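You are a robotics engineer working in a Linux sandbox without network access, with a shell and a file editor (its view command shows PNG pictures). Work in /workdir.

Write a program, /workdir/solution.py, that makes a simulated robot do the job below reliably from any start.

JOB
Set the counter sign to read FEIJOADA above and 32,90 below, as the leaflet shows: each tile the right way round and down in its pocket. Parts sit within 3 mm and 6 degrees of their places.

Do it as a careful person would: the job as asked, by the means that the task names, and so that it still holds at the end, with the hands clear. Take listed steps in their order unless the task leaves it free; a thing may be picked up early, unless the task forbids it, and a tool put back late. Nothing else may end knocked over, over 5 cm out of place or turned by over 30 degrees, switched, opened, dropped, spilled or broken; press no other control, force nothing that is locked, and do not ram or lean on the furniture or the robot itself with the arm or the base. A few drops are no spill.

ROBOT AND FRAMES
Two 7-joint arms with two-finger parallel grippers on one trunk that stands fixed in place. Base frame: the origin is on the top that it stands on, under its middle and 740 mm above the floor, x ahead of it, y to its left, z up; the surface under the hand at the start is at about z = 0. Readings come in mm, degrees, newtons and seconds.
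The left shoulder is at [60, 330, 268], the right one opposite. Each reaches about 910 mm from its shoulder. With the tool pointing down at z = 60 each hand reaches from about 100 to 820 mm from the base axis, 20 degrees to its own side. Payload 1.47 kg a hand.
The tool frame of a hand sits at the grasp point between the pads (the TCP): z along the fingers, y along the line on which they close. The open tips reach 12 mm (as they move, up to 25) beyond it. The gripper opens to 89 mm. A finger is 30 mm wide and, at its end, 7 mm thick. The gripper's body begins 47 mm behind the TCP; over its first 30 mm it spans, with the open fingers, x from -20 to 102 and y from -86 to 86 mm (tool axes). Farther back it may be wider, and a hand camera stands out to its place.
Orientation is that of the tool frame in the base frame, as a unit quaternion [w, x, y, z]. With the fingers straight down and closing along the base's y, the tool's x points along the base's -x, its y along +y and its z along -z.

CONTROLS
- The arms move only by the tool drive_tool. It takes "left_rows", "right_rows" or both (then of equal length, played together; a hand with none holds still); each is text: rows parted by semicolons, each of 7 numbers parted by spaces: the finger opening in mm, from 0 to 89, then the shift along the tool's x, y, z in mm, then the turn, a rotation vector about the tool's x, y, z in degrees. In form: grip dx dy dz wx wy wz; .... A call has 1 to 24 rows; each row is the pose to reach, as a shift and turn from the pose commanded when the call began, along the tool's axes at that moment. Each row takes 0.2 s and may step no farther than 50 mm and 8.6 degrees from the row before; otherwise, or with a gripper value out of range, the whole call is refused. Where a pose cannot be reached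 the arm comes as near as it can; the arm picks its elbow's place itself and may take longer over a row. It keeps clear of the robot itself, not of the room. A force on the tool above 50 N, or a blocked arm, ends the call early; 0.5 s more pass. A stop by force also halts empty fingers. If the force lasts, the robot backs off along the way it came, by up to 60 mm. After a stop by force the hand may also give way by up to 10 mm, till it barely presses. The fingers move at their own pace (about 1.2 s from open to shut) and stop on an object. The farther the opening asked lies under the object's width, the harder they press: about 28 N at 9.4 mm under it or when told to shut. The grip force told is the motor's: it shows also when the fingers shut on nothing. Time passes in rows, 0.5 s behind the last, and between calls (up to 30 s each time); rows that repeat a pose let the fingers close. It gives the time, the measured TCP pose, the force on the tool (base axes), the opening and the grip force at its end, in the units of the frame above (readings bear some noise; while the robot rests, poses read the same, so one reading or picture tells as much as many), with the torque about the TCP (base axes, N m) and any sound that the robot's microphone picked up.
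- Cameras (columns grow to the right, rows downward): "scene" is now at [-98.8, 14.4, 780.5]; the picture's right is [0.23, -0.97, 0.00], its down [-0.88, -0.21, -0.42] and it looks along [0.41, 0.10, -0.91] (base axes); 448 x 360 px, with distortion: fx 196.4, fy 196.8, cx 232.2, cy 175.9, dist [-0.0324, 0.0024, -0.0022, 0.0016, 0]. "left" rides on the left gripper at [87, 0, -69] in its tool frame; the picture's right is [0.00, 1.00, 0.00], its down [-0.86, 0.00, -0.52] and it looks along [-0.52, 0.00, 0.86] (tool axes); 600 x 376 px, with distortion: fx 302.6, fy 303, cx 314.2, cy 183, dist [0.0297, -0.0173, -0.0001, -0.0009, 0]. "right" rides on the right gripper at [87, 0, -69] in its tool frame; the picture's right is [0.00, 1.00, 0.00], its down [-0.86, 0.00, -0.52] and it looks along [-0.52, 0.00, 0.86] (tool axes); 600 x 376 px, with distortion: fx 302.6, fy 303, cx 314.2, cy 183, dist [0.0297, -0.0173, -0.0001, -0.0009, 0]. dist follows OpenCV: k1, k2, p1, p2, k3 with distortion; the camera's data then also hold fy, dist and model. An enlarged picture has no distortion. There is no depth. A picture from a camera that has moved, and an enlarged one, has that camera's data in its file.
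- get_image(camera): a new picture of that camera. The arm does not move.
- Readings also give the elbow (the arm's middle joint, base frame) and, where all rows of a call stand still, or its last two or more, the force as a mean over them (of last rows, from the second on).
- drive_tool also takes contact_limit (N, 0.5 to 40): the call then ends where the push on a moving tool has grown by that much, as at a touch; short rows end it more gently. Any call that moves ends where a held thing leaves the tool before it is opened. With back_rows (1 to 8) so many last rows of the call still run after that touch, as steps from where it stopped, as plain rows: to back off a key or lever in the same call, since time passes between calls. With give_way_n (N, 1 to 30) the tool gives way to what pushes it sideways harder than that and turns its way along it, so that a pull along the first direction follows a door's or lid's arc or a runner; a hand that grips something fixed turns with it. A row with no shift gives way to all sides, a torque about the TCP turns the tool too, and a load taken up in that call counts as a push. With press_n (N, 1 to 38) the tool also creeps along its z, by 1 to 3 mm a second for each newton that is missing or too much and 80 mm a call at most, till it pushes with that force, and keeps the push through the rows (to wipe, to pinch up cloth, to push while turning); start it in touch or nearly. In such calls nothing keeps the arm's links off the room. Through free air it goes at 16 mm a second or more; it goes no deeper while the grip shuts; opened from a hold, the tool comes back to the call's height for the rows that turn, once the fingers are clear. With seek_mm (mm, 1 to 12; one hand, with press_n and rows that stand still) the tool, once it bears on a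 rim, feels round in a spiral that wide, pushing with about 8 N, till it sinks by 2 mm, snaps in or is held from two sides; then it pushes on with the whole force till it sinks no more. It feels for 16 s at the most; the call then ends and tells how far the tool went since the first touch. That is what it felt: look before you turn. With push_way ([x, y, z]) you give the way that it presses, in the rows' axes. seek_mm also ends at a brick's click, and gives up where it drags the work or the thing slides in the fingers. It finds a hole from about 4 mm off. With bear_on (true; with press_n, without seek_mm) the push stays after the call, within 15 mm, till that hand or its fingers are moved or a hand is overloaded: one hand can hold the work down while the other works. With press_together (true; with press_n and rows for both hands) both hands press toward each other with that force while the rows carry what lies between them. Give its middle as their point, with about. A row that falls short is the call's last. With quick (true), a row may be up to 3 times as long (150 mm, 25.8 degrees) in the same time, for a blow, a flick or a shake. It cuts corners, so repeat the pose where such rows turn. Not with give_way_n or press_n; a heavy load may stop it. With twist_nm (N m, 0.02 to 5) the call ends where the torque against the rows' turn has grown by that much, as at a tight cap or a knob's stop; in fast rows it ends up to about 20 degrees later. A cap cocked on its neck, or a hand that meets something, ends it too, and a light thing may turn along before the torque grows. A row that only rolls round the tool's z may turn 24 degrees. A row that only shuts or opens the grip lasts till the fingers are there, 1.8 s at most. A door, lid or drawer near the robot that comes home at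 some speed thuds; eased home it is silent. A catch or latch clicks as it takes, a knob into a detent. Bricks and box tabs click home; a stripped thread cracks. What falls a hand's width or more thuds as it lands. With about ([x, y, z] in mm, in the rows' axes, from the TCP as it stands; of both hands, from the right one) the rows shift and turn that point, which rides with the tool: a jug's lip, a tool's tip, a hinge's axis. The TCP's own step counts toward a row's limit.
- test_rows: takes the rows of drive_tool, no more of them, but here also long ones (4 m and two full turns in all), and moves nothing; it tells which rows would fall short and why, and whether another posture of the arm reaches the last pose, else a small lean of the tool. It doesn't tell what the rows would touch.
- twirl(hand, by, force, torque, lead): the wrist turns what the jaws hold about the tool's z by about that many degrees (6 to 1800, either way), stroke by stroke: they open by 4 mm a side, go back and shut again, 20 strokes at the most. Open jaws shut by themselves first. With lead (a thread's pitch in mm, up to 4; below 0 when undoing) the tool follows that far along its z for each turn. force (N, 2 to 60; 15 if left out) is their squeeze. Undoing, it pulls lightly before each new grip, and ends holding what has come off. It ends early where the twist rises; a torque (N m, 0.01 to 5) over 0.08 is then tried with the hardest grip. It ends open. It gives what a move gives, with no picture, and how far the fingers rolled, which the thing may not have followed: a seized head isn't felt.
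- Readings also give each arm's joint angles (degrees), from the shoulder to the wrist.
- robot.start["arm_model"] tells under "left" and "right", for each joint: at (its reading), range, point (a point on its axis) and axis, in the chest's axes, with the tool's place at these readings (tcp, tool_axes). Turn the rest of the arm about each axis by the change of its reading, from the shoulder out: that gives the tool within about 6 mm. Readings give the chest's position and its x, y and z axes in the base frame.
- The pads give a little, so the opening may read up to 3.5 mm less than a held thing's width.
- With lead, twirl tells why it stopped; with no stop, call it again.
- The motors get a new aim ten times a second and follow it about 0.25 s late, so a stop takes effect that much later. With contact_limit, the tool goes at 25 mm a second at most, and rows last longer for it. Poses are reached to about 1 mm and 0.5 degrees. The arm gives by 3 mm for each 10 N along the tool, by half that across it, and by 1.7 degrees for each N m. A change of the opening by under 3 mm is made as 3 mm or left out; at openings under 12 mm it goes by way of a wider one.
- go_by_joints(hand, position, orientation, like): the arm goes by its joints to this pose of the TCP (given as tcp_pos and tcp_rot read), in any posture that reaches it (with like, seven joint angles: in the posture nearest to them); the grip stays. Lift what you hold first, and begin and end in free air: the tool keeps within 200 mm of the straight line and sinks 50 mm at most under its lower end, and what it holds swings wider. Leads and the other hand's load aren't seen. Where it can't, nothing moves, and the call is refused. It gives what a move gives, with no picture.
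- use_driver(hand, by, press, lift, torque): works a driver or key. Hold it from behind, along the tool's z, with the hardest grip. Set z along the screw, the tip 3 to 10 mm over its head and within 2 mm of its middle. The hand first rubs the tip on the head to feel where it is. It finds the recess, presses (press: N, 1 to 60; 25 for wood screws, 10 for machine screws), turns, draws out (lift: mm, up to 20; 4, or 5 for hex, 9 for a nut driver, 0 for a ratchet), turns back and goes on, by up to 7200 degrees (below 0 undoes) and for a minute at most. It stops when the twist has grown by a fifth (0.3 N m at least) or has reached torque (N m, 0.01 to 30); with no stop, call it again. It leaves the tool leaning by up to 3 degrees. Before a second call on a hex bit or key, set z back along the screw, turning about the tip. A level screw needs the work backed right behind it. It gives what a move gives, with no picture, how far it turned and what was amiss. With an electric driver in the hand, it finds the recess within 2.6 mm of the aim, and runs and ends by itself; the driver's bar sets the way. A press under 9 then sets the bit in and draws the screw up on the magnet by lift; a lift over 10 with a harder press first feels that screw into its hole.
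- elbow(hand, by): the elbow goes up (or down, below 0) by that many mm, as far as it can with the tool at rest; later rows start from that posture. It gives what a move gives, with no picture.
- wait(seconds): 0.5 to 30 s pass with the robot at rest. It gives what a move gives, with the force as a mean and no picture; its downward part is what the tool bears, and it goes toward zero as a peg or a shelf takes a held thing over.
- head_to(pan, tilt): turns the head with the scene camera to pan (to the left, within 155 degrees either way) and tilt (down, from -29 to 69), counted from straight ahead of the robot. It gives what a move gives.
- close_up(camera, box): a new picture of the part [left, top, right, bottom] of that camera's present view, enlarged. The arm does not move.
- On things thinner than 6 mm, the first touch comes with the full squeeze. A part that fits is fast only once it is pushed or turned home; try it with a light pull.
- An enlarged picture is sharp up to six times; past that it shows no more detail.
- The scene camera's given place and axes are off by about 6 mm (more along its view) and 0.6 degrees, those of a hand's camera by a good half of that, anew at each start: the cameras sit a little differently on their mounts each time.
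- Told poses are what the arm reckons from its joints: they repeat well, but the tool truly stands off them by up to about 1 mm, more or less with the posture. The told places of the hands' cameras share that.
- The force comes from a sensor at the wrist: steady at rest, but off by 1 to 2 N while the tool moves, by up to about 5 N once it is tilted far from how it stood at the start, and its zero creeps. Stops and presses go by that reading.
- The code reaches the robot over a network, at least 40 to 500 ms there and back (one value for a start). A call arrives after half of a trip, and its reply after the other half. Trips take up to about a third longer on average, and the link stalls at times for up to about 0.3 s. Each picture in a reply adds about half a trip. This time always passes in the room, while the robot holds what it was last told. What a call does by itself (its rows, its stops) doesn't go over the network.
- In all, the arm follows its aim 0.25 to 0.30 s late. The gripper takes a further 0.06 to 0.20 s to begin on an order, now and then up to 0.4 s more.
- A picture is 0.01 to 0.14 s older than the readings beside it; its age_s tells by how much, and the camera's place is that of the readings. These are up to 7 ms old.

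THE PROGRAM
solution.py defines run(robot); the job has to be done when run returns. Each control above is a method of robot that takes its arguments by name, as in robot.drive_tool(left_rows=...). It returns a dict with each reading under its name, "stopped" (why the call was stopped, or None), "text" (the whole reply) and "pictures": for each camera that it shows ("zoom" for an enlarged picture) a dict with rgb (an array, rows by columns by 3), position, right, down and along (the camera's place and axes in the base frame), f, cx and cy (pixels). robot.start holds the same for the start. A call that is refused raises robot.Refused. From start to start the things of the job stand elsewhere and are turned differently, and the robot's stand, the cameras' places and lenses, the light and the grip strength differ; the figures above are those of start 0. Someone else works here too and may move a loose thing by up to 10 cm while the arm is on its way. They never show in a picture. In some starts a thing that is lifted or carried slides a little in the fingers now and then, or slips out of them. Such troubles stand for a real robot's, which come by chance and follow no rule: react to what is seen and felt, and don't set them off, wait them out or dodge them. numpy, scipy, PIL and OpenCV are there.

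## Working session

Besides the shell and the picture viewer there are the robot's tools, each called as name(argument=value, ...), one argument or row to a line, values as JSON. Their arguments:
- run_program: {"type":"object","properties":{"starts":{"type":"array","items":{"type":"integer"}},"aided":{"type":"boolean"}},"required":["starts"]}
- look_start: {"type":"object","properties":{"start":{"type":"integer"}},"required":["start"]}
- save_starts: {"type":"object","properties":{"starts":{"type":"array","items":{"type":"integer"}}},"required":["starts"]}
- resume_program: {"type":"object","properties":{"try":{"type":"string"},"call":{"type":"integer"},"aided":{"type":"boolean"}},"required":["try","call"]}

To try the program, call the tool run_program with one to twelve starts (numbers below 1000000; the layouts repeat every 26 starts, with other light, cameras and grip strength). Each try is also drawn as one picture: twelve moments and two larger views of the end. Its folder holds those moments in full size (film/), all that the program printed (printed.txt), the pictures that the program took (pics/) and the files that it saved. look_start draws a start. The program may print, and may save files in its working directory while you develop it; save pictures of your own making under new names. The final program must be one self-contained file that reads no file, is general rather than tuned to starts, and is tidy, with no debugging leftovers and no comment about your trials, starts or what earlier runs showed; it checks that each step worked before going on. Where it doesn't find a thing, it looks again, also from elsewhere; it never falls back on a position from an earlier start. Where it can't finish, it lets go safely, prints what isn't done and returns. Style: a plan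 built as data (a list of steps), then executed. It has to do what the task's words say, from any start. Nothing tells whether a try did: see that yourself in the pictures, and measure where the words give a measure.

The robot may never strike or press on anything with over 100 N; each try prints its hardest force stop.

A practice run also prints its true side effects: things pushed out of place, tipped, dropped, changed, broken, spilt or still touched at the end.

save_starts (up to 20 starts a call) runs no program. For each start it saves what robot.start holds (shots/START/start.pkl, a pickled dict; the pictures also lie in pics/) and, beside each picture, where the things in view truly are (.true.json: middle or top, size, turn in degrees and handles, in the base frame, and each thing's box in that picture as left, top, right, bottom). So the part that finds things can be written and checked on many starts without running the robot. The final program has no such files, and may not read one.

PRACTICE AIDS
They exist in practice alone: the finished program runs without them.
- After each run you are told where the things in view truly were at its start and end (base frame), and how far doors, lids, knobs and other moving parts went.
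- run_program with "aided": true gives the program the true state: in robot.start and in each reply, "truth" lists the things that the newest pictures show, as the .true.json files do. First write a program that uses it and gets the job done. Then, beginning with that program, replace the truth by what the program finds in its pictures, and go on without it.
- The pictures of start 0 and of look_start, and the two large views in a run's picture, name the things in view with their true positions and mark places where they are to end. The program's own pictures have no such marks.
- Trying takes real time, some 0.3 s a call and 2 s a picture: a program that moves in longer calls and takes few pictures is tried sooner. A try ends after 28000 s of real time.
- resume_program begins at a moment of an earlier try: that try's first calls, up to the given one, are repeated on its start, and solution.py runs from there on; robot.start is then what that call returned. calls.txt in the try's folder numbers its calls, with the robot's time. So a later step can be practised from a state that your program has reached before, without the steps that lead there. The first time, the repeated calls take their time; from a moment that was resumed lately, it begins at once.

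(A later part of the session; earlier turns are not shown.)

```bash
cd /workdir; ls -R runs/004_start0 | head -60; cat runs/004_start0/calls.txt; head -c 3000 runs/004_start0/printed.txt; grep -n "rgb" runs/004_start0/printed.txt
```

```text
runs/004_start0:
calls.txt
film
film.png
pics
printed.txt
solution.py

runs/004_start0/film:
00_0s.png
01_0s.png
02_5s.png
03_5s.png
04_5s.png
05_10s.png
06_10s.png
07_17s.png
08_17s.png
09_17s.png
10_20s.png
11_20s.png

runs/004_start0/pics:
000_left.json
000_left.png
000_right.json
000_right.png
000_scene.json
000_scene.png
001_zoom.json
001_zoom.png
002_zoom.json
002_zoom.png
004_left.json
004_left.png
005_zoom.json
005_zoom.png
006_zoom.json
006_zoom.png
007_zoom.json
007_zoom.png
008_zoom.json
008_zoom.png
011_left.json
011_left.png
012_zoom.json
012_zoom.png
014_left.json
014_left.png
016_zoom.json
016_zoom.png
021_left.json
021_left.png
022_zoom.json
022_zoom.png
023_zoom.json
023_zoom.png
024_zoom.json
024_zoom.png
1 0.2 s close_up
2 0.8 s close_up
3 2.8 s drive_tool
4 3.2 s get_image
5 3.8 s close_up
6 4.4 s close_up
7 4.9 s close_up
8 5.5 s close_up
9 7.6 s drive_tool
10 8.0 s get_image
11 8.6 s close_up
12 10.1 s drive_tool
13 10.5 s get_image
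14 11.2 s close_up
15 13.0 s drive_tool
16 15.5 s drive_tool
17 17.2 s drive_tool
18 17.6 s get_image
19 18.2 s close_up
20 18.8 s close_up
21 19.3 s close_up
3.37 times; it has an f, cx and cy of its own
{'position': array([-98.8,  14.4, 780.5]), 'right': array([ 0.2292, -0.9734,  0.    ]), 'down': array([-0.8839, -0.2082, -0.4189]), 'along': array([ 0.4077,  0.096 , -0.908 ]), 'f': 661.8, 'cx': 94.8, 'cy': 394.8, 'age_s': 0.045, 'rgb': (358, 448, 3)}
clock: 2.8
left_tcp_pos: [299.7, 60.4, 329.7]
left_tcp_rot: [0.216, 0.001, 0.976, 0.0]
left_wrist_force: [0.0, 0.2, 0.2]
left_ft_torque: [-0.05, 0.0, -0.01]
left_finger_gap: 88.8
left_gripper_force: 0.0
left_joint angles: [50.7, -35.3, 7.8, 137.5, -18.2, 64.8, -116.5]
left_elbow: [-26.1, 423.9, 537.1]
right_tcp_pos: [373.1, -274.5, 361.4]
right_tcp_rot: [0.001, 0.001, 1.0, 0.0]
right_wrist_force: [0.1, 0.0, 0.1]
right_ft_torque: [0.0, 0.01, 0.0]
right_finger_gap: 88.8
right_gripper_force: 0.1
right_joint angles: [73.2, -45.7, -39.0, 121.4, -27.0, 96.3, -139.4]
right_elbow: [39.2, -513.0, 502.0]
left joints allow a turn about the tool's z of: [70.0, -350.0]
chest position: [0.1, 0.1, 267.9]
chest axes: [[1.0, 0.0, 0.0], [0.0, 1.0, 0.0], [0.0, 0.0, 1.0]]
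head pan, tilt: [13.3, 65.2]
dict_keys([])
taken
2.01 times; it has an f, cx and cy of its own
{'position': array([192.7,  61.6, 356.4]), 'right': array([-4.e-04,  1.e+00, -0.e+00]), 'down': array([5.562e-01, 2.000e-04, 8.311e-01]), 'along': array([ 8.311e-01,  3.000e-04, -5.562e-01]), 'f': 609.0, 'cx': 28.5, 'cy': -9.3, 'age_s': 0.036, 'rgb': (377, 600, 3)}
clock: 7.6
left_tcp_pos: [250.2, 99.7, 220.5]
left_tcp_rot: [-0.087, 0.001, 0.996, 0.001]
left_wrist_force: [-0.3, 0.1, -0.5]
left_ft_torque: [-0.01, -0.03, 0.0]
left_finger_gap: 88.8
left_gripper_force: 0.0
left_joint angles: [55.5, -28.1, -9.0, 143.5, 3.2, 71.2, -133.6]
left_elbow: [14.0, 411.1, 551.1]
right_tcp_pos: [373.2, -274.5, 361.4]
right_tcp_rot: [0.001, 0.001, 1.0, 0.0]
right_wrist_force: [0.0, 0.1, 0.0]
right_ft_torque: [-0.01, -0.01, 0.0]
right_finger_gap: 88.8
right_gripper_force: 0.1
right_joint angles: [73.2, -45.7, -39.0, 121.5, -27.0, 96.3, -139.4]
right_elbow: [39.2, -513.0, 502.0]
left joints allow a turn about the tool's z of: [110.0, -360.0]
chest position: [0.1, 0.1, 267.9]
chest axes: [[1.0, 0.0, 0.0], [0.0, 1.0, 0.0], [0.0, 0.0, 1.0]]
head pan, tilt: [13.3, 65.2]
dict_keys([])
clock: 10.1
left_tcp_pos: [249.6, 100.3, 149.9]
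left_tcp_rot: [0.0, -0.003, 1.0, 0.0]
left_wrist_force: [-0.3, 0.2, -0.8]
left_ft_torque: [-0.02, -0.05, 0.01]
left_finger_gap: 88.8
left_gripper_force: 0.1
left_joint angles: [54.3, -28.6, -3.9, 157.2, -2.3, 51.4, -127.4]
left_elbow: [7.9, 409.2, 549.9]
right_tcp_pos: [373.2, -274.4, 361.4]
right_tcp_rot: [0.001, 0.0, 1.0, 0.0]
right_wrist_force: [-0.2, 0.0, 0.1]
right_ft_torque: [-0.01, -0.03, 0.0]
right_finger_gap: 88.8
right_gripper_force: 0.1
right_joint angles: [73.2, -45.7, -39.0, 121.4, -27.0, 96.3, -139.4]
right_elbow: [39.2, -513.0, 502.0]
left joints allow a turn about the tool's z of: [100.0, -350.0]
chest position: [0.1, 0.1, 267.9]
chest axes: [[1.0, 0.0, 0.0], [0.0, 1.0, 0.0], [0.0, 0.0, 1.0]]2:{'position': array([-98.8,  14.4, 780.5]), 'right': array([ 0.2292, -0.9734,  0.    ]), 'down': array([-0.8839, -0.2082, -0.4189]), 'along': array([ 0.4077,  0.096 , -0.908 ]), 'f': 661.8, 'cx': 94.8, 'cy': 394.8, 'age_s': 0.045, 'rgb': (358, 448, 3)}
27:{'position': array([192.7,  61.6, 356.4]), 'right': array([-4.e-04,  1.e+00, -0.e+00]), 'down': array([5.562e-01, 2.000e-04, 8.311e-01]), 'along': array([ 8.311e-01,  3.000e-04, -5.562e-01]), 'f': 609.0, 'cx': 28.5, 'cy': -9.3, 'age_s': 0.036, 'rgb': (377, 600, 3)}
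```

```bash
cd /workdir; python3 -c "
import cv2,numpy as np
P='runs/004_start0/pics/'
a=[cv2.imread(P+f'00{i}_zoom.png')[:376,:600] for i in (5,6,7,8)]
m=np.vstack([np.hstack(a[:2]),np.hstack(a[2:])])[::-1,::-1]
cv2.imwrite('view/leaf.png',cv2.resize(m,None,fx=1.4,fy=1.4,interpolation=cv2.INTER_CUBIC))
a=[cv2.imread(P+n+'.png')[:376,:600][::-1,::-1] for n in ('011_left','012_zoom','014_left','016_zoom','021_left','022_zoom')]
m=np.vstack([np.hstack(a[:2]),np.hstack(a[2:4]),np.hstack(a[4:])])
cv2.imwrite('view/sign.png',m)
a=[cv2.resize(cv2.imread(P+n+'.png'),(896,716),interpolation=cv2.INTER_CUBIC) for n in ('023_zoom','024_zoom')]
cv2.imwrite('view/sc.png',np.hstack(a))
"
```

```text
(no output)
```

View /workdir/view/leaf.png

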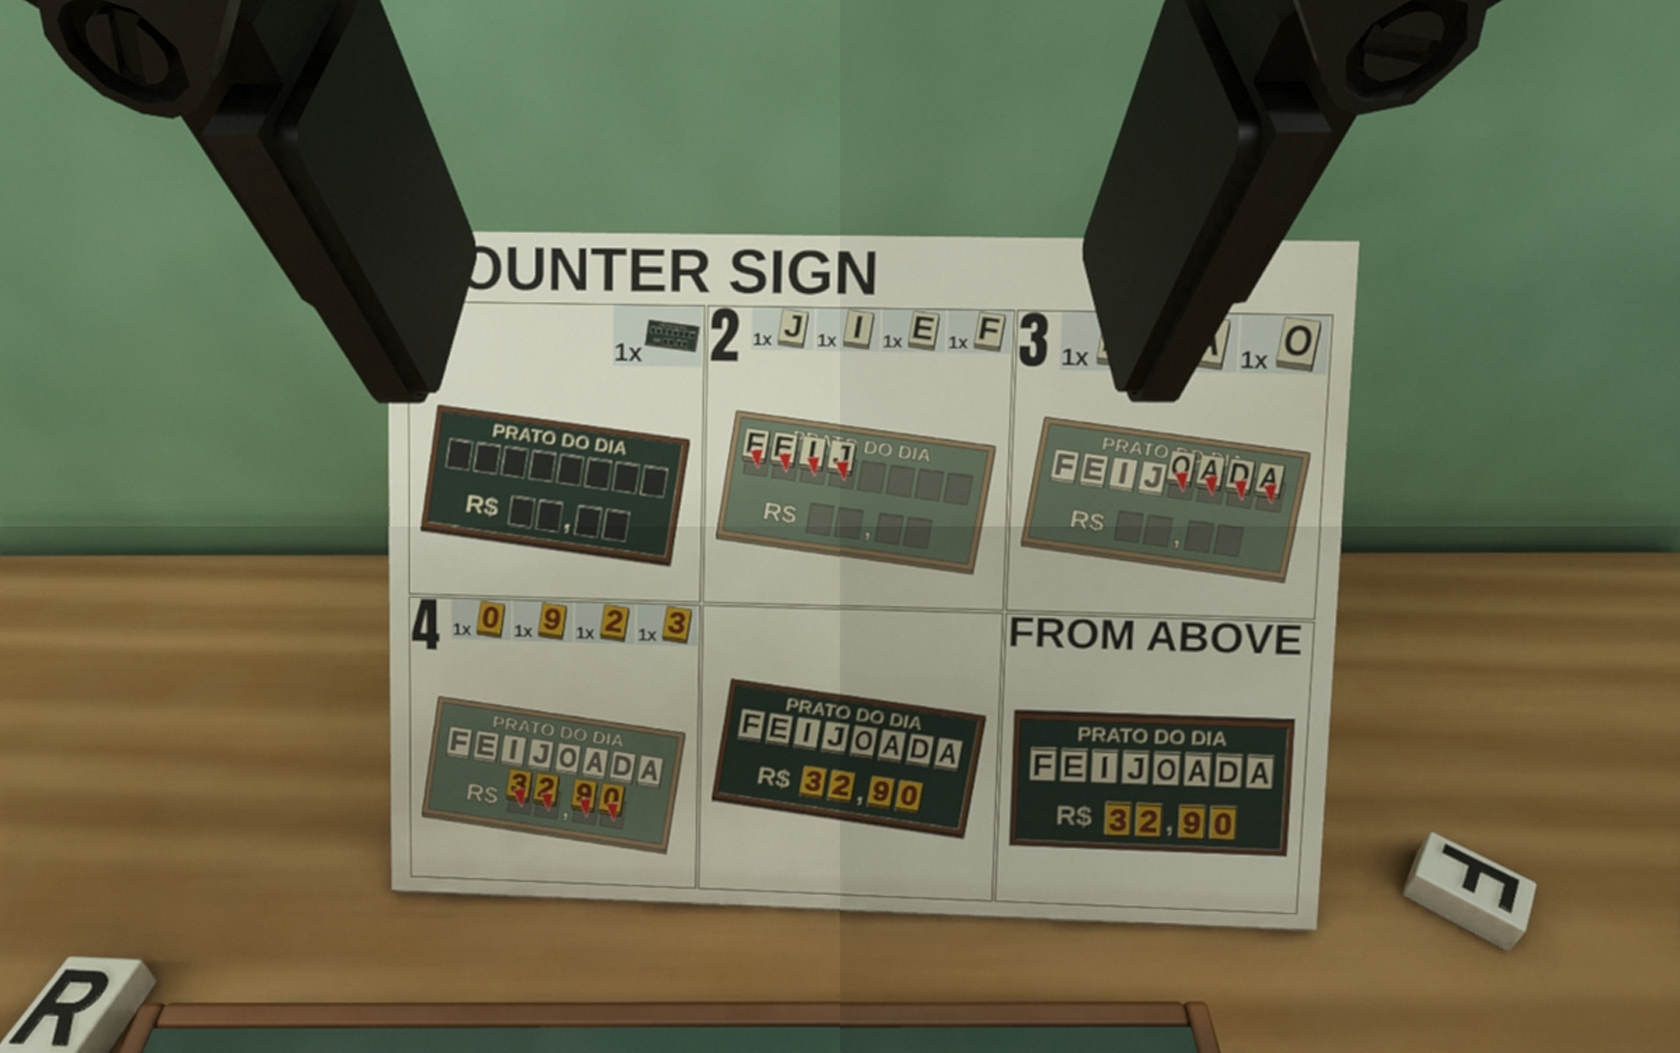

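View /workdir/view/sign.png

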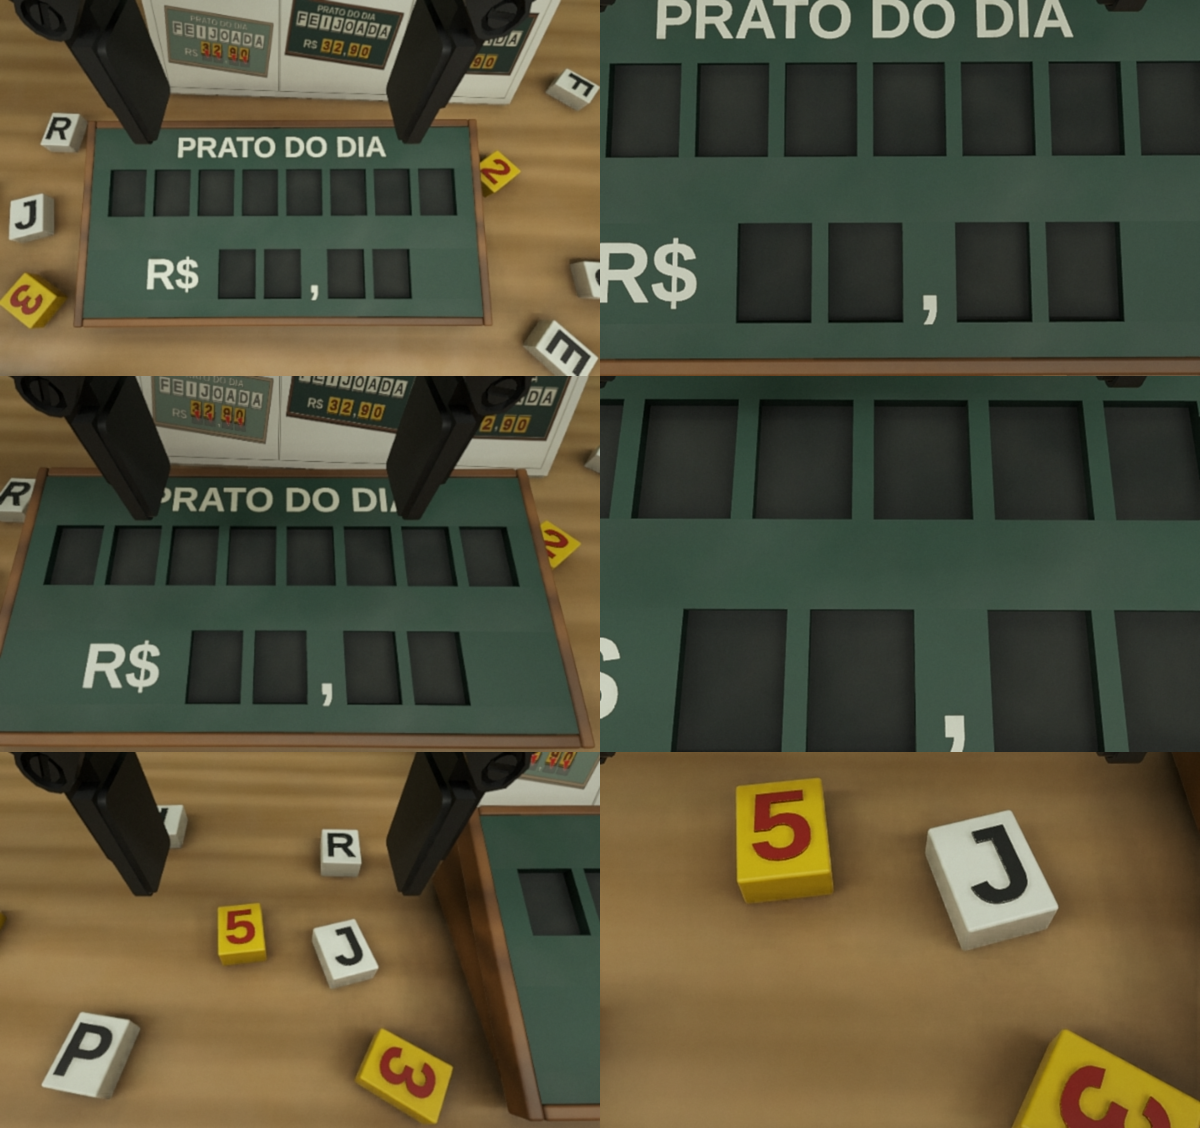

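View /workdir/view/sc.png

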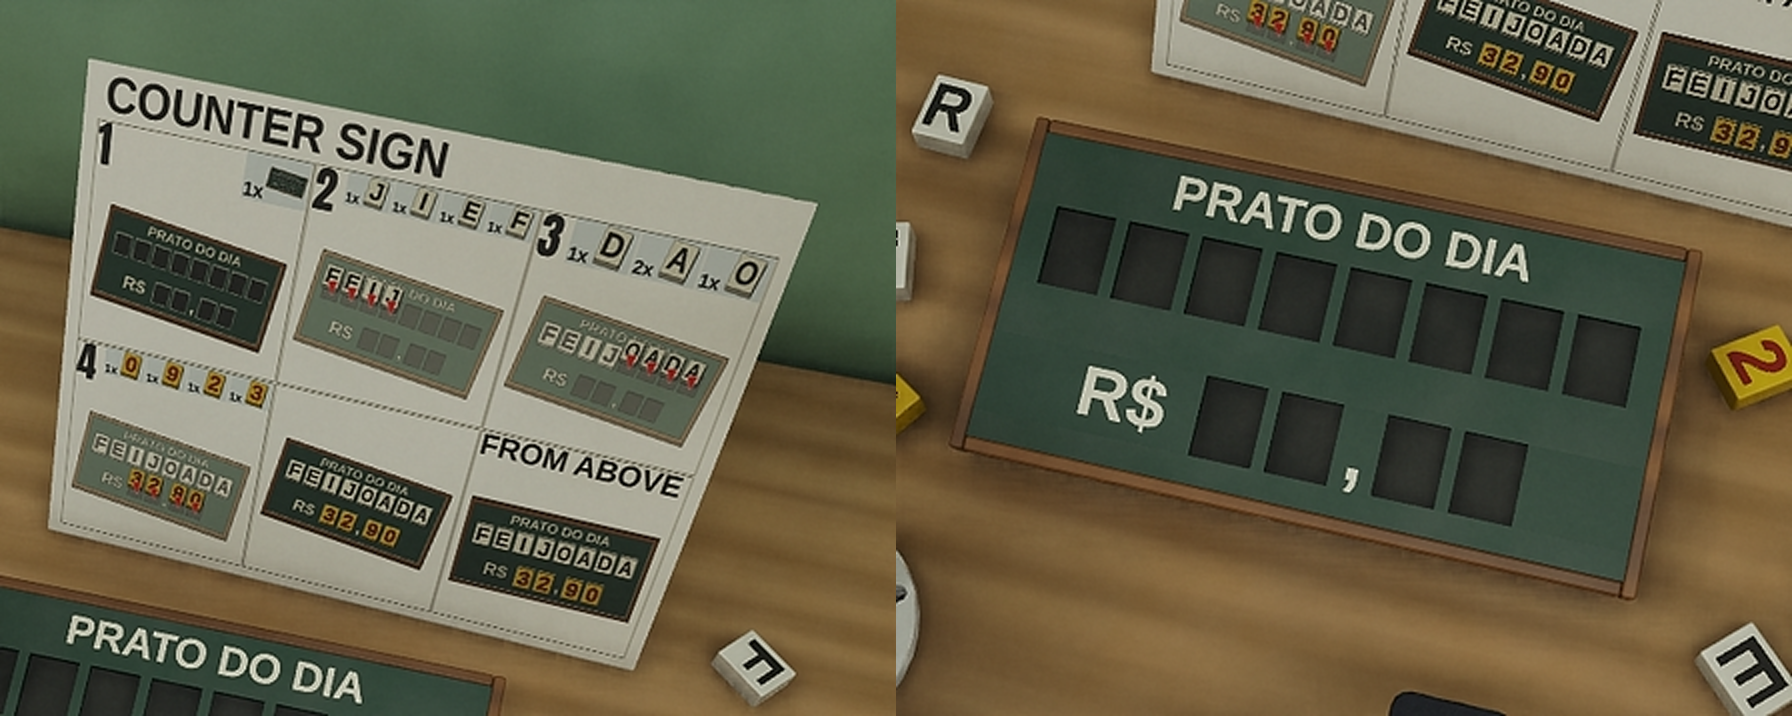

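View /workdir/runs/004_start0/film/11_20s.png

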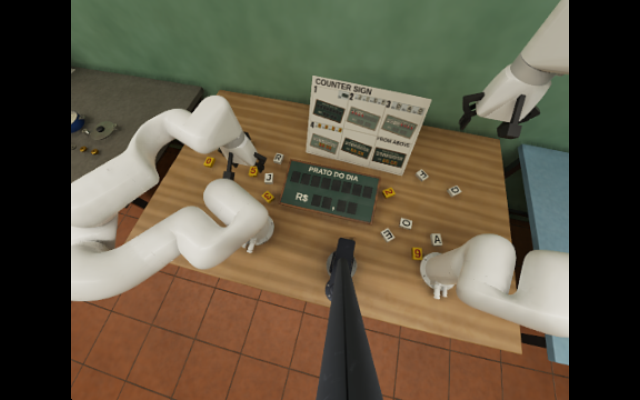

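```bash
cd /workdir; cat > kin.py <<'EOF'
import numpy as np
from scipy.spatial.transform import Rotation as Rot
def R_of(q): return Rot.from_quat([q[1],q[2],q[3],q[0]]).as_matrix()
def q_of(R):
    q=Rot.from_matrix(R).as_quat(); return [float(q[3]),float(q[0]),float(q[1]),float(q[2])]
def rot(axis,deg):
    a=np.asarray(axis,float); return Rot.from_rotvec(a/np.linalg.norm(a)*np.radians(deg)).as_matrix()
def down(yaw, lean=0):
    R=np.array([[-1,0,0],[0,1,0],[0,0,-1.]])
    return rot([0,0,1],yaw)@R@rot([0,1,0],lean)
class Arm:
    def __init__(s,start,h):
        m=start['arm_model'][h]; s.at=np.array(m['at']); s.range=np.array(m['range'])
        c=np.array(start['chest position'])
        s.pt=np.array(m['point'])+c; s.ax=np.array(m['axis']); s.ax/=np.linalg.norm(s.ax,axis=1)[:,None]
        s.tcp=np.array(m['tcp'])+c; s.R=np.array(m['tool_axes']).T
    def fk(s,q):
        R=np.eye(3); t=np.zeros(3); P=[];A=[]
        for i in range(7):
            P.append(R@s.pt[i]+t); A.append(R@s.ax[i])
            Ri=rot(s.ax[i],q[i]-s.at[i]); t=R@(s.pt[i]-Ri@s.pt[i])+t; R=R@Ri
        return R@s.tcp+t,R@s.R,np.array(P),np.array(A)
    def ik(s,p,R,q0,fix3=True):
        q=np.array(q0,float)
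        for it in range(100):
            pp,RR,P,A=s.fk(q)
            e=np.r_[p-pp,300*Rot.from_matrix(R@RR.T).as_rotvec()]
            if np.linalg.norm(e)<.1: break
            J=np.vstack([np.cross(A,pp-P).T,300*A.T])
            if fix3: J[:,2]=0
            dq=np.degrees(J.T@np.linalg.solve(J@J.T+25*np.eye(6),e))
            q+=dq*min(1,15/np.abs(dq).max())
        return q,np.linalg.norm(e)
EOF
python3 -c "
from kin import *
import pickle
np.set_printoptions(precision=1,suppress=True,linewidth=150)
d=pickle.load(open('shots/0/start.pkl','rb'))
L=Arm(d,'left');Rr=Arm(d,'right')
print(L.fk([25.4, -73.7, -50.0, 172.0, -48.6, 79.1, -160.7])[:3])
for a in (L,Rr):
  print(a.fk([0,0,0,0,0,0,0]))
  print(a.fk([0,0,0,90,0,90,0])[:2])
  print(a.fk([10,0,0,90,0,90,10])[:2])
d6=pickle.load(open('shots/6/start.pkl','rb'))
print(Rr.fk(d6['right_joint angles'])[:2],d6['right_tcp_pos'])
for r in (100,130,160,200,300,400,500,600,650,700,750):
  for z in (20,200):
    print(r,z,*L.ik(np.array([60+r,330,z]),down(0),[0,0,0,110,0,70,-180]))
"

```

```text
(array([248.9, 399.9, 120.1]), array([[-1., -0., -0.],
       [-0.,  1.,  0.],
       [ 0.,  0., -1.]]), array([[  60.1,  330.1,  267.9],
       [  60.1,  330.1,  267.9],
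       [-194. ,  450.7,  350.2],
       [-168.1,  483. ,  382.5],
       [ 177.8,  424.3,  367.1],
       [ 177.8,  424.3,  367.1],
       [ 249.3,  399.5,  269.9]]))
(array([ -40.8,  330.1, 1150.3]), array([[-1.,  0.,  0.],
       [-0., -1., -0.],
       [ 0., -0.,  1.]]), array([[  60.1,  330.1,  267.9],
       [  60.1,  330.1,  267.9],
       [  60.1,  330.1,  561. ],
       [ 112.6,  330.1,  560.9],
       [  35.1,  330.1,  903.4],
       [  35.1,  330.1,  903.4],
       [ -40.9,  330.1, 1000.5]]), array([[ 0.,  0., -1.],
       [-0.,  1.,  0.],
       [-0.,  0., -1.],
       [-0.,  1.,  0.],
       [-0.,  0., -1.],
       [-0.,  1.,  0.],
       [-0.,  0., -1.]]))
(array([531.1, 330.1, 391.5]), array([[ 1.,  0., -0.],
       [ 0., -1., -0.],
       [-0.,  0., -1.]]))
(array([524. , 248.3, 391.5]), array([[ 1.,  0., -0.],
       [ 0., -1.,  0.],
       [-0., -0., -1.]]))
(array([ -40.9, -330. , 1150.3]), array([[-1., -0., -0.],
       [ 0., -1., -0.],
       [-0., -0.,  1.]]), array([[  60.1, -329.9,  267.9],
       [  60.1, -329.9,  267.9],
       [  60.2, -329.9,  560.9],
       [ 112.6, -329.9,  561. ],
       [  35.2, -329.9,  903.5],
       [  35.2, -329.9,  903.5],
       [ -40.8, -330. , 1000.6]]), array([[ 0.,  0.,  1.],
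       [-0.,  1.,  0.],
       [ 0., -0.,  1.],
       [-0.,  1.,  0.],
       [ 0., -0.,  1.],
       [ 0.,  1.,  0.],
       [-0., -0.,  1.]]))
(array([ 531.2, -330. ,  391.7]), array([[ 1.,  0.,  0.],
       [ 0., -1., -0.],
       [ 0.,  0., -1.]]))
(array([ 524.1, -248.2,  391.7]), array([[ 1.,  0.,  0.],
       [ 0., -1.,  0.],
       [ 0., -0., -1.]]))
(array([ 362.2, -415.4,  340.7]), array([[-1., -0., -0.],
       [-0.,  1., -0.],
       [ 0., -0., -1.]])) [362.2, -415.5, 340.9]
100 20 [   0.1  -94.7    0.   201.7   -0.    74.9 -179.9] 24.01862162046169
100 200 [   0.1  -93.7    0.   172.    -0.   101.7 -179.9] 0.009407484775062357
130 20 [   0.   -90.4    0.   201.6   -0.    68.8 -180. ] 0.09770630292593686
130 200 [   0.   -83.3    0.   170.8   -0.    92.5 -180. ] 0.03136603108362547
160 20 [   0.   -43.1    0.   191.4   -0.    31.6 -180. ] 0.0017191727963046465
160 200 [   0.   -72.9    0.   168.7   -0.    84.2 -180. ] 0.00044435750292771286
200 20 [   0.   -24.9    0.   183.    -0.    21.9 -180. ] 0.000631572219875511
200 200 [   0.   -59.9    0.   164.8   -0.    75.  -180. ] 0.002131599824197384
300 20 [   0.    -3.3    0.   163.6   -0.    19.6 -180. ] 0.0004089175072542432
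300 200 [   0.   -32.7    0.   151.3   -0.    61.4 -180. ] 0.05392538490382066
400 20 [   0.    11.4    0.   143.7   -0.    24.9 -180. ] 0.0008520576240566157
400 200 [   0.   -11.4    0.   133.9   -0.    57.5 -180. ] 0.0023931511778954562
500 20 [   0.    25.     0.   121.8   -0.    33.2 -180. ] 0.03488955634713023
500 200 [   0.     7.2    0.   113.    -0.    59.8 -180. ] 0.05818474645489993
600 20 [   0.    40.2    0.    95.5    0.    44.3 -180. ] 0.09014675901751135
600 200 [   0.    26.5    0.    86.     0.    67.4 -180. ] 0.06351844602033167
650 20 [   0.    49.5    0.    78.7    0.    51.7 -180. ] 0.005391179528888838
650 200 [   0.    38.4    0.    67.3    0.    74.3 -180. ] 0.09549483466886764
700 20 [   0.    62.6    0.    54.9    0.    62.5 -180. ] 0.04982894631388996
700 200 [   0.    63.8    0.    22.9    0.    93.2 -180. ] 0.15512862277977954
750 20 [   0.    75.1    0.    31.9    0.    72.6 -180. ] 24.668958110910165
750 200 [   0.    66.1    0.    20.9    0.    91.9 -180. ] 47.41564734960924
```

```bash
cd /workdir; cat > devlib.py <<'EOF'
import pickle
class Dev:
    def __init__(s,robot):
        s.robot=robot; s.r=robot.start; s.arm={h:Arm(robot.start,h) for h in ('left','right')}; s.shots=[]; s.g={'left':89,'right':89}
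    def pose(s,h): return np.array(s.r[h+'_tcp_pos']),R_of(s.r[h+'_tcp_rot'])
    def brief(s,h,tag=''):
        r=s.r; print(tag,h,r['clock'],r[h+'_tcp_pos'],r[h+'_joint angles'],'gap',r[h+'_finger_gap'],r[h+'_gripper_force'],'F',r[h+'_wrist_force'],r['stopped'])
    def rows(s,h,p,R,g=None,step=40,n=None):
        if g is not None: s.g[h]=g
        p0,R0=s.pose(h)
        d=R0.T@(np.array(p)-p0); w=Rot.from_matrix(R0.T@R).as_rotvec(degrees=True)
        n=n or int(max(np.linalg.norm(d)/step,np.linalg.norm(w)/8,1))+1
        return ';'.join(' '.join(f'{v:.2f}' for v in [s.g[h],*(d*k/n),*(w*k/n)]) for k in range(1,n+1))
    def move(s,h,p,R,g=None,step=40,**kw):
        s.r=s.robot.drive_tool(**{h+'_rows':s.rows(h,p,R,g,step)},**kw); s.brief(h,'move')
    def grip(s,h,g):
        s.g[h]=g; s.r=s.robot.drive_tool(**{h+'_rows':f'{g} 0 0 0 0 0 0'}); s.brief(h,'grip')
    def natural(s,h,p,R):
        a=s.arm[h]; sg=-1 if h=='left' else 1
        b=np.degrees(np.arctan2(p[1]-a.pt[0][1],p[0]-a.pt[0][0])); y=np.degrees(np.arctan2(R[1,0],R[0,0]))
        q,e=a.ik(np.array(p,float),R,[sg*b,0,0,120,0,60,(sg*(b-y)+180)%360-180])
        q[6]=(q[6]+180)%360-180
        return q
    def go(s,h,p,R,like=None):
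        q=s.natural(h,p,R) if like is None else like
        try:
            s.r=s.robot.go_by_joints(hand=h,position=[float(v) for v in p],orientation=q_of(R),like=[float(v) for v in q]); s.brief(h,'go')
        except s.robot.Refused as e: print('refused',h,p,np.round(q),e)
    def shot(s,cam,tag,box=None):
        z=s.robot.close_up(camera=cam,box=box) if box else s.robot.get_image(camera=cam)
        p=dict(z['pictures']['zoom' if box else cam]); p['tag']=tag; p['cam']=cam; p['truth']=z.get('truth'); p['box']=box
        p['tcp']={h:s.pose(h) for h in ('left','right')}; p['gap']={h:s.r[h+'_finger_gap'] for h in ('left','right')}
        s.shots.append(p); return p
    def save(s): pickle.dump(s.shots,open('shots.pkl','wb'))
    def cam_pose(s,target,yaw,dist,lean=31):
        R=down(yaw,lean); c=np.array(target)-dist*(R@np.array([-.518,0,.855]))
        return c-R@np.array([87,0,-69.]),R
EOF
cat > main.py <<'EOF'
def run(robot):
    d=Dev(robot)
    try:
        for yaw,lean,dist in ((0,13,300),(0,13,220),(90,20,280),(-90,20,280),(45,0,300),(180,31,300)):
            h='left'
            p,R=d.cam_pose([250,100,45],yaw,dist,lean); d.go(h,p,R)
            d.shot(h,f'sign {yaw} {lean} {dist}')
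            for b in ([100,20,320,158],[300,20,520,158],[100,150,320,288],[300,150,520,288]): d.shot(h,f'signz {yaw} {lean} {dist}',b)
        d.go('left',[250,100,250],down(90))
        T={'i':(406,511),'r':(370,350),'j':(268,357),'5':(285,430),'0':(285,633),'p':(200,510),'3':(189,331)}
        for k,(x,y) in T.items():
            p,R=d.cam_pose([x,y,18],90 if k not in'p0' else 130,260,31)
            d.go('left',p,R)
            d.shot('left','tile '+k,[264,152,364,215]); d.shot('left','tilew '+k,[234,133,394,233])
        d.go('left',[300,500,300],down(120))
        T={'f':(427,-250),'d':(384,-382),'2':(316,-125),'o':(204,-203),'e':(144,-142),'a':(168,-317),'9':(101,-251)}
        for k,(x,y) in T.items():
            p,R=d.cam_pose([x,y,18],-90 if k in 'fd' else 0 ,260,31)
            d.go('right',p,R)
            d.shot('right','tile '+k,[264,152,364,215]); d.shot('right','tilew '+k,[234,133,394,233])
        d.go('right',[300,-400,300],down(-120))
        d.shot('scene','scene')
    finally: d.save()
EOF
cat kin.py devlib.py main.py > solution.py
```

```text
(no output)
```

run_program(
  starts=[0],
)

```text
start 0: the program ran to its end; ended at 90 s after 82 calls; force stops 0; side effects: none; picture: runs/005_start0/film.png
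truly, at the start (base frame, mm): letter f tile middle [427.0, -250.0, 9.0], turned 137.0 degrees; letter e tile middle [144.0, -142.0, 9.0], turned 133.0 degrees; letter i tile middle [406.0, 511.0, 9.0], turned -89.0 degrees; letter j tile middle [268.0, 357.0, 9.0], turned -74.0 degrees; letter o tile middle [204.0, -203.0, 9.0], turned -5.0 degrees; letter d tile middle [384.0, -382.0, 9.0], turned -142.0 degrees; letter a tile middle [168.0, -317.0, 9.0], turned -77.0 degrees; figure three tile middle [189.0, 331.0, 9.0], turned 149.0 degrees; figure two tile middle [316.0, -125.0, 9.0], turned -145.0 degrees; figure nine tile middle [101.0, -251.0, 9.0], turned -82.0 degrees; figure zero tile middle [285.0, 633.0, 9.0], turned 93.0 degrees; sign leaflet middle [516.0, 33.0, 133.0], turned -93.0 degrees; counter sign middle [256.0, 100.0, 36.0], turned -90.0 degrees; letter r tile middle [370.0, 350.0, 9.0], turned -93.0 degrees; figure five tile middle [285.0, 430.0, 9.0], turned -83.0 degrees
truly, at the end (base frame, mm): letter f tile middle [427.0, -250.0, 9.0], turned 137.0 degrees; letter e tile middle [144.0, -142.0, 9.0], turned 133.0 degrees; letter i tile middle [406.0, 511.0, 9.0], turned -89.0 degrees; letter j tile middle [268.0, 357.0, 9.0], turned -74.0 degrees; letter o tile middle [204.0, -203.0, 9.0], turned -5.0 degrees; letter a tile middle [68.0, 422.0, 9.0], turned -41.0 degrees; letter d tile middle [384.0, -382.0, 9.0], turned -142.0 degrees; letter a tile middle [168.0, -317.0, 9.0], turned -77.0 degrees; figure three tile middle [189.0, 331.0, 9.0], turned 149.0 degrees; figure two tile middle [316.0, -125.0, 9.0], turned -145.0 degrees; figure nine tile middle [101.0, -251.0, 9.0], turned -82.0 degrees; figure zero tile middle [285.0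, 633.0, 9.0], turned 93.0 degrees; figure five tile middle [285.0, 430.0, 9.0], turned -83.0 degrees; letter r tile middle [370.0, 350.0, 9.0], turned -93.0 degrees
 224.7] [40.3, -48.1, -0.2, 160.6, 18.1, 55.7, -58.5] gap 88.8 0.1 F [-0.3, 0.2, -0.5] None
go left 19.3 [250.2, 95.9, 225.5] [58.7, -18.5, 0.1, 134.8, -10.3, 81.1, 152.2] gap 88.8 0.0 F [0.1, 0.1, -0.1] None
go left 27.7 [201.8, 51.8, 232.3] [62.5, -31.5, 0.5, 145.1, 0.1, 66.5, -72.2] gap 88.8 0.1 F [-0.2, -0.3, -0.4] None
go left 34.9 [212.0, 99.9, 240.4] [81.9, -50.4, -1.3, 160.0, -34.4, 68.9, 93.4] gap 88.8 0.0 F [-0.2, 0.2, -0.5] None
go left 41.7 [250.3, 100.3, 250.4] [49.7, -35.3, 0.7, 144.6, 0.3, 70.7, -40.1] gap 88.8 0.1 F [-0.4, 0.1, -0.1] None
go left 44.8 [406.5, 549.4, 173.7] [-42.5, 8.7, -1.9, 116.3, 22.3, 78.8, -143.2] gap 88.8 0.1 F [0.1, 0.5, -0.6] None
go left 47.8 [369.8, 388.1, 174.5] [-27.2, -15.2, -1.8, 143.6, 28.4, 70.1, -133.0] gap 88.8 0.1 F [-0.1, 0.7, -0.4] None
go left 50.4 [267.3, 394.7, 174.4] [-38.9, -33.0, -2.9, 157.0, 22.2, 78.2, -139.8] gap 88.8 0.0 F [0.0, 0.6, 0.0] None
go left 53.2 [285.3, 468.5, 173.7] [-46.1, -17.9, -2.6, 145.0, 19.7, 77.7, -146.8] gap 88.8 0.0 F [0.1, 0.0, -0.5] None
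go left 56.8 [261.2, 661.7, 173.7] [-68.6, 0.8, -4.6, 126.7, 27.1, 72.7, -136.1] gap 88.8 0.0 F [-0.2, 0.5, -0.6] None
go left 60.4 [176.2, 539.2, 173.3] [-78.5, -26.7, -3.6, 152.5, 21.7, 76.6, -140.8] gap 88.8 0.0 F [0.1, 0.7, -0.6] None
go left 63.2 [188.5, 368.5, 173.5] [-48.7, -53.7, -3.5, 167.4, 16.5, 90.6, -143.7] gap 88.8 0.0 F [0.3, 0.5, -0.3] None
go left 66.5 [299.8, 499.9, 300.3] [-32.9, -36.6, -1.8, 137.3, -1.0, 79.4, -94.4] gap 88.8 0.0 F [0.1, 0.2, -0.8] None
go right 69.2 [427.1, -288.0, 174.2] [-8.7, -11.4, -1.0, 141.2, 35.0, 61.1, -120.0] gap 88.8 0.0 F [-0.3, 0.2, -0.4] None
go right 71.8 [383.4, -420.5, 174.3] [-30.9, -9.7, -1.2, 138.1, 27.1, 71.3, -135.5] gap 88.8 0.0 F [0.0, 0.1, -0.3] None
go right 75.2 [353.8, -124.6, 174.6] [26.1, 4.8, 0.3, 120.2, 13.1, 83.5, -158.6] gap 88.8 0.1 F [-0.5, 0.5, 0.1] None
go right 78.1 [242.0, -203.2, 174.1] [23.9, -21.0, -1.2, 146.8, 11.2, 83.1, -161.3] gap 88.8 0.1 F [-0.5, 0.1, 0.0] None
go right 80.8 [181.8, -141.4, 174.1] [38.2, -25.8, -0.1, 151.2, 18.5, 80.4, -149.3] gap 88.8 0.1 F [-0.7, 0.6, -0.1] None
go right 83.6 [206.0, -317.6, 173.9] [8.0, -34.8, -5.3, 156.5, -0.4, 89.3, -175.4] gap 88.8 0.0 F [-0.8, 0.7, -0.1] None
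refused right [ 139.08559999 -251.          173.96076261] [  21.  -49.    0.  165.   11.   94. -161.] it found no way there; nothing moved
go right 89.4 [300.3, -399.9, 299.8] [-17.3, -46.1, 0.8, 142.7, 0.6, 83.4, -76.9] gap 88.8 0.1 F [0.4, 0.4, -0.1] None
```

```bash
cd /workdir; ls runs/005_start0; python3 -c "
import pickle,cv2,numpy as np
S=pickle.load(open('runs/005_start0/shots.pkl','rb'))
a=[cv2.resize(s['rgb'],(300,188),interpolation=cv2.INTER_AREA) for s in S if s['tag'].startswith('tile ')]
a+=[cv2.resize(s['rgb'],(300,188),interpolation=cv2.INTER_AREA) for s in S if s['tag'].startswith('sign ')]
m=np.vstack([np.hstack(a[i*5:i*5+5]) for i in range(4)])
cv2.imwrite('view/a.png',m[:,:,::-1])
"
```

```text
calls.txt
film
film.png
pics
printed.txt
shots.pkl
solution.py
```

View /workdir/view/a.png

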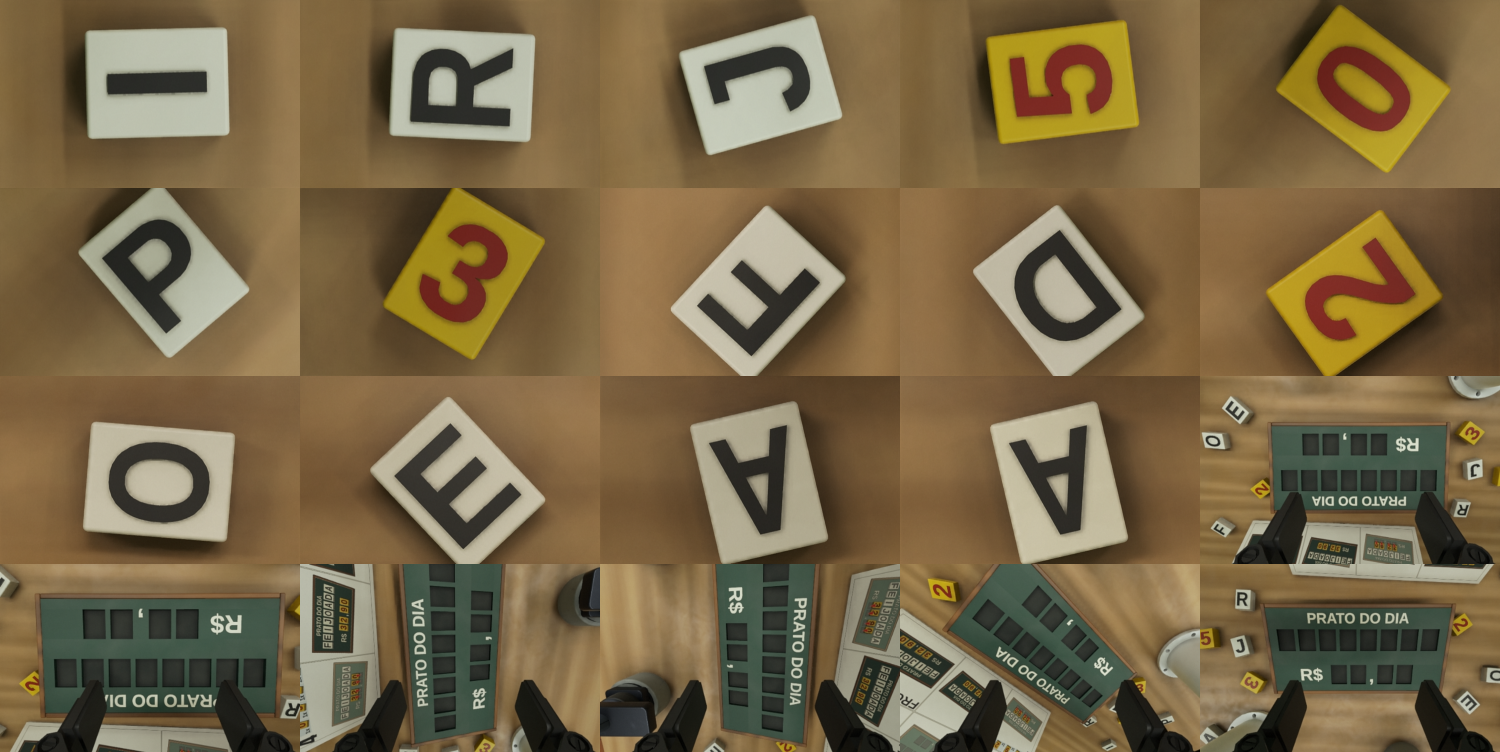

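```bash
cd /workdir; cat > meas1.py <<'EOF'
import pickle,cv2,numpy as np
from kin import *
from scipy.optimize import least_squares
from scipy.ndimage import map_coordinates, gaussian_filter
S=pickle.load(open('runs/005_start0/shots.pkl','rb'))
def camR(p): return np.array([p['right'],p['down'],p['along']]).T
def proj(p,X,dR=np.eye(3),dt=np.zeros(3)):
    R=camR(p); c=p['position']+R@dt; R=R@dR
    Y=(X-c)@R; x=Y[...,0]/Y[...,2]; y=Y[...,1]/Y[...,2]
    if 'dist' in p:
        k1,k2,p1,p2,k3=p['dist']; r2=x*x+y*y; k=1+k1*r2+k2*r2*r2+k3*r2**3
        x,y=x*k+2*p1*x*y+p2*(r2+2*x*x), y*k+p1*(r2+2*y*y)+2*p2*x*y
    return np.stack([p['f']*x+p['cx'],p.get('fy',p['f'])*y+p['cy']],-1)
def frame(sx,sy,sz,yaw,sl):
    R=rot([0,0,1],yaw)@rot([0,1,0],-sl)@rot([0,0,1],-90)
    return np.array([sx,sy,sz]),R
def rectify(p,o,R,w,h,s):
    u,v=np.meshgrid(np.arange(-w,w,1/s),np.arange(h,-h,-1/s))
    X=o+u[...,None]*R[:,0]+v[...,None]*R[:,1]
    m=proj(p,X).astype(np.float32)
    return cv2.remap(p['rgb'],m[...,0],m[...,1],cv2.INTER_CUBIC)
if __name__=='__main__':
    o,R=frame(256,100,44,0,15)
    ims=[rectify(p,o,R,200,110,2) for p in S if p['tag'].startswith('sign ')]
    for im in ims:
        for u in range(0,800,40): im[::4,u]=255
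        for v in range(20,440,40): im[v,::4]=255
    cv2.imwrite('view/a.png',np.vstack([np.hstack(ims[i*2:i*2+2]) for i in range(2)])[:,:,::-1])
EOF
python3 meas1.py
```

```text
(no output)
```

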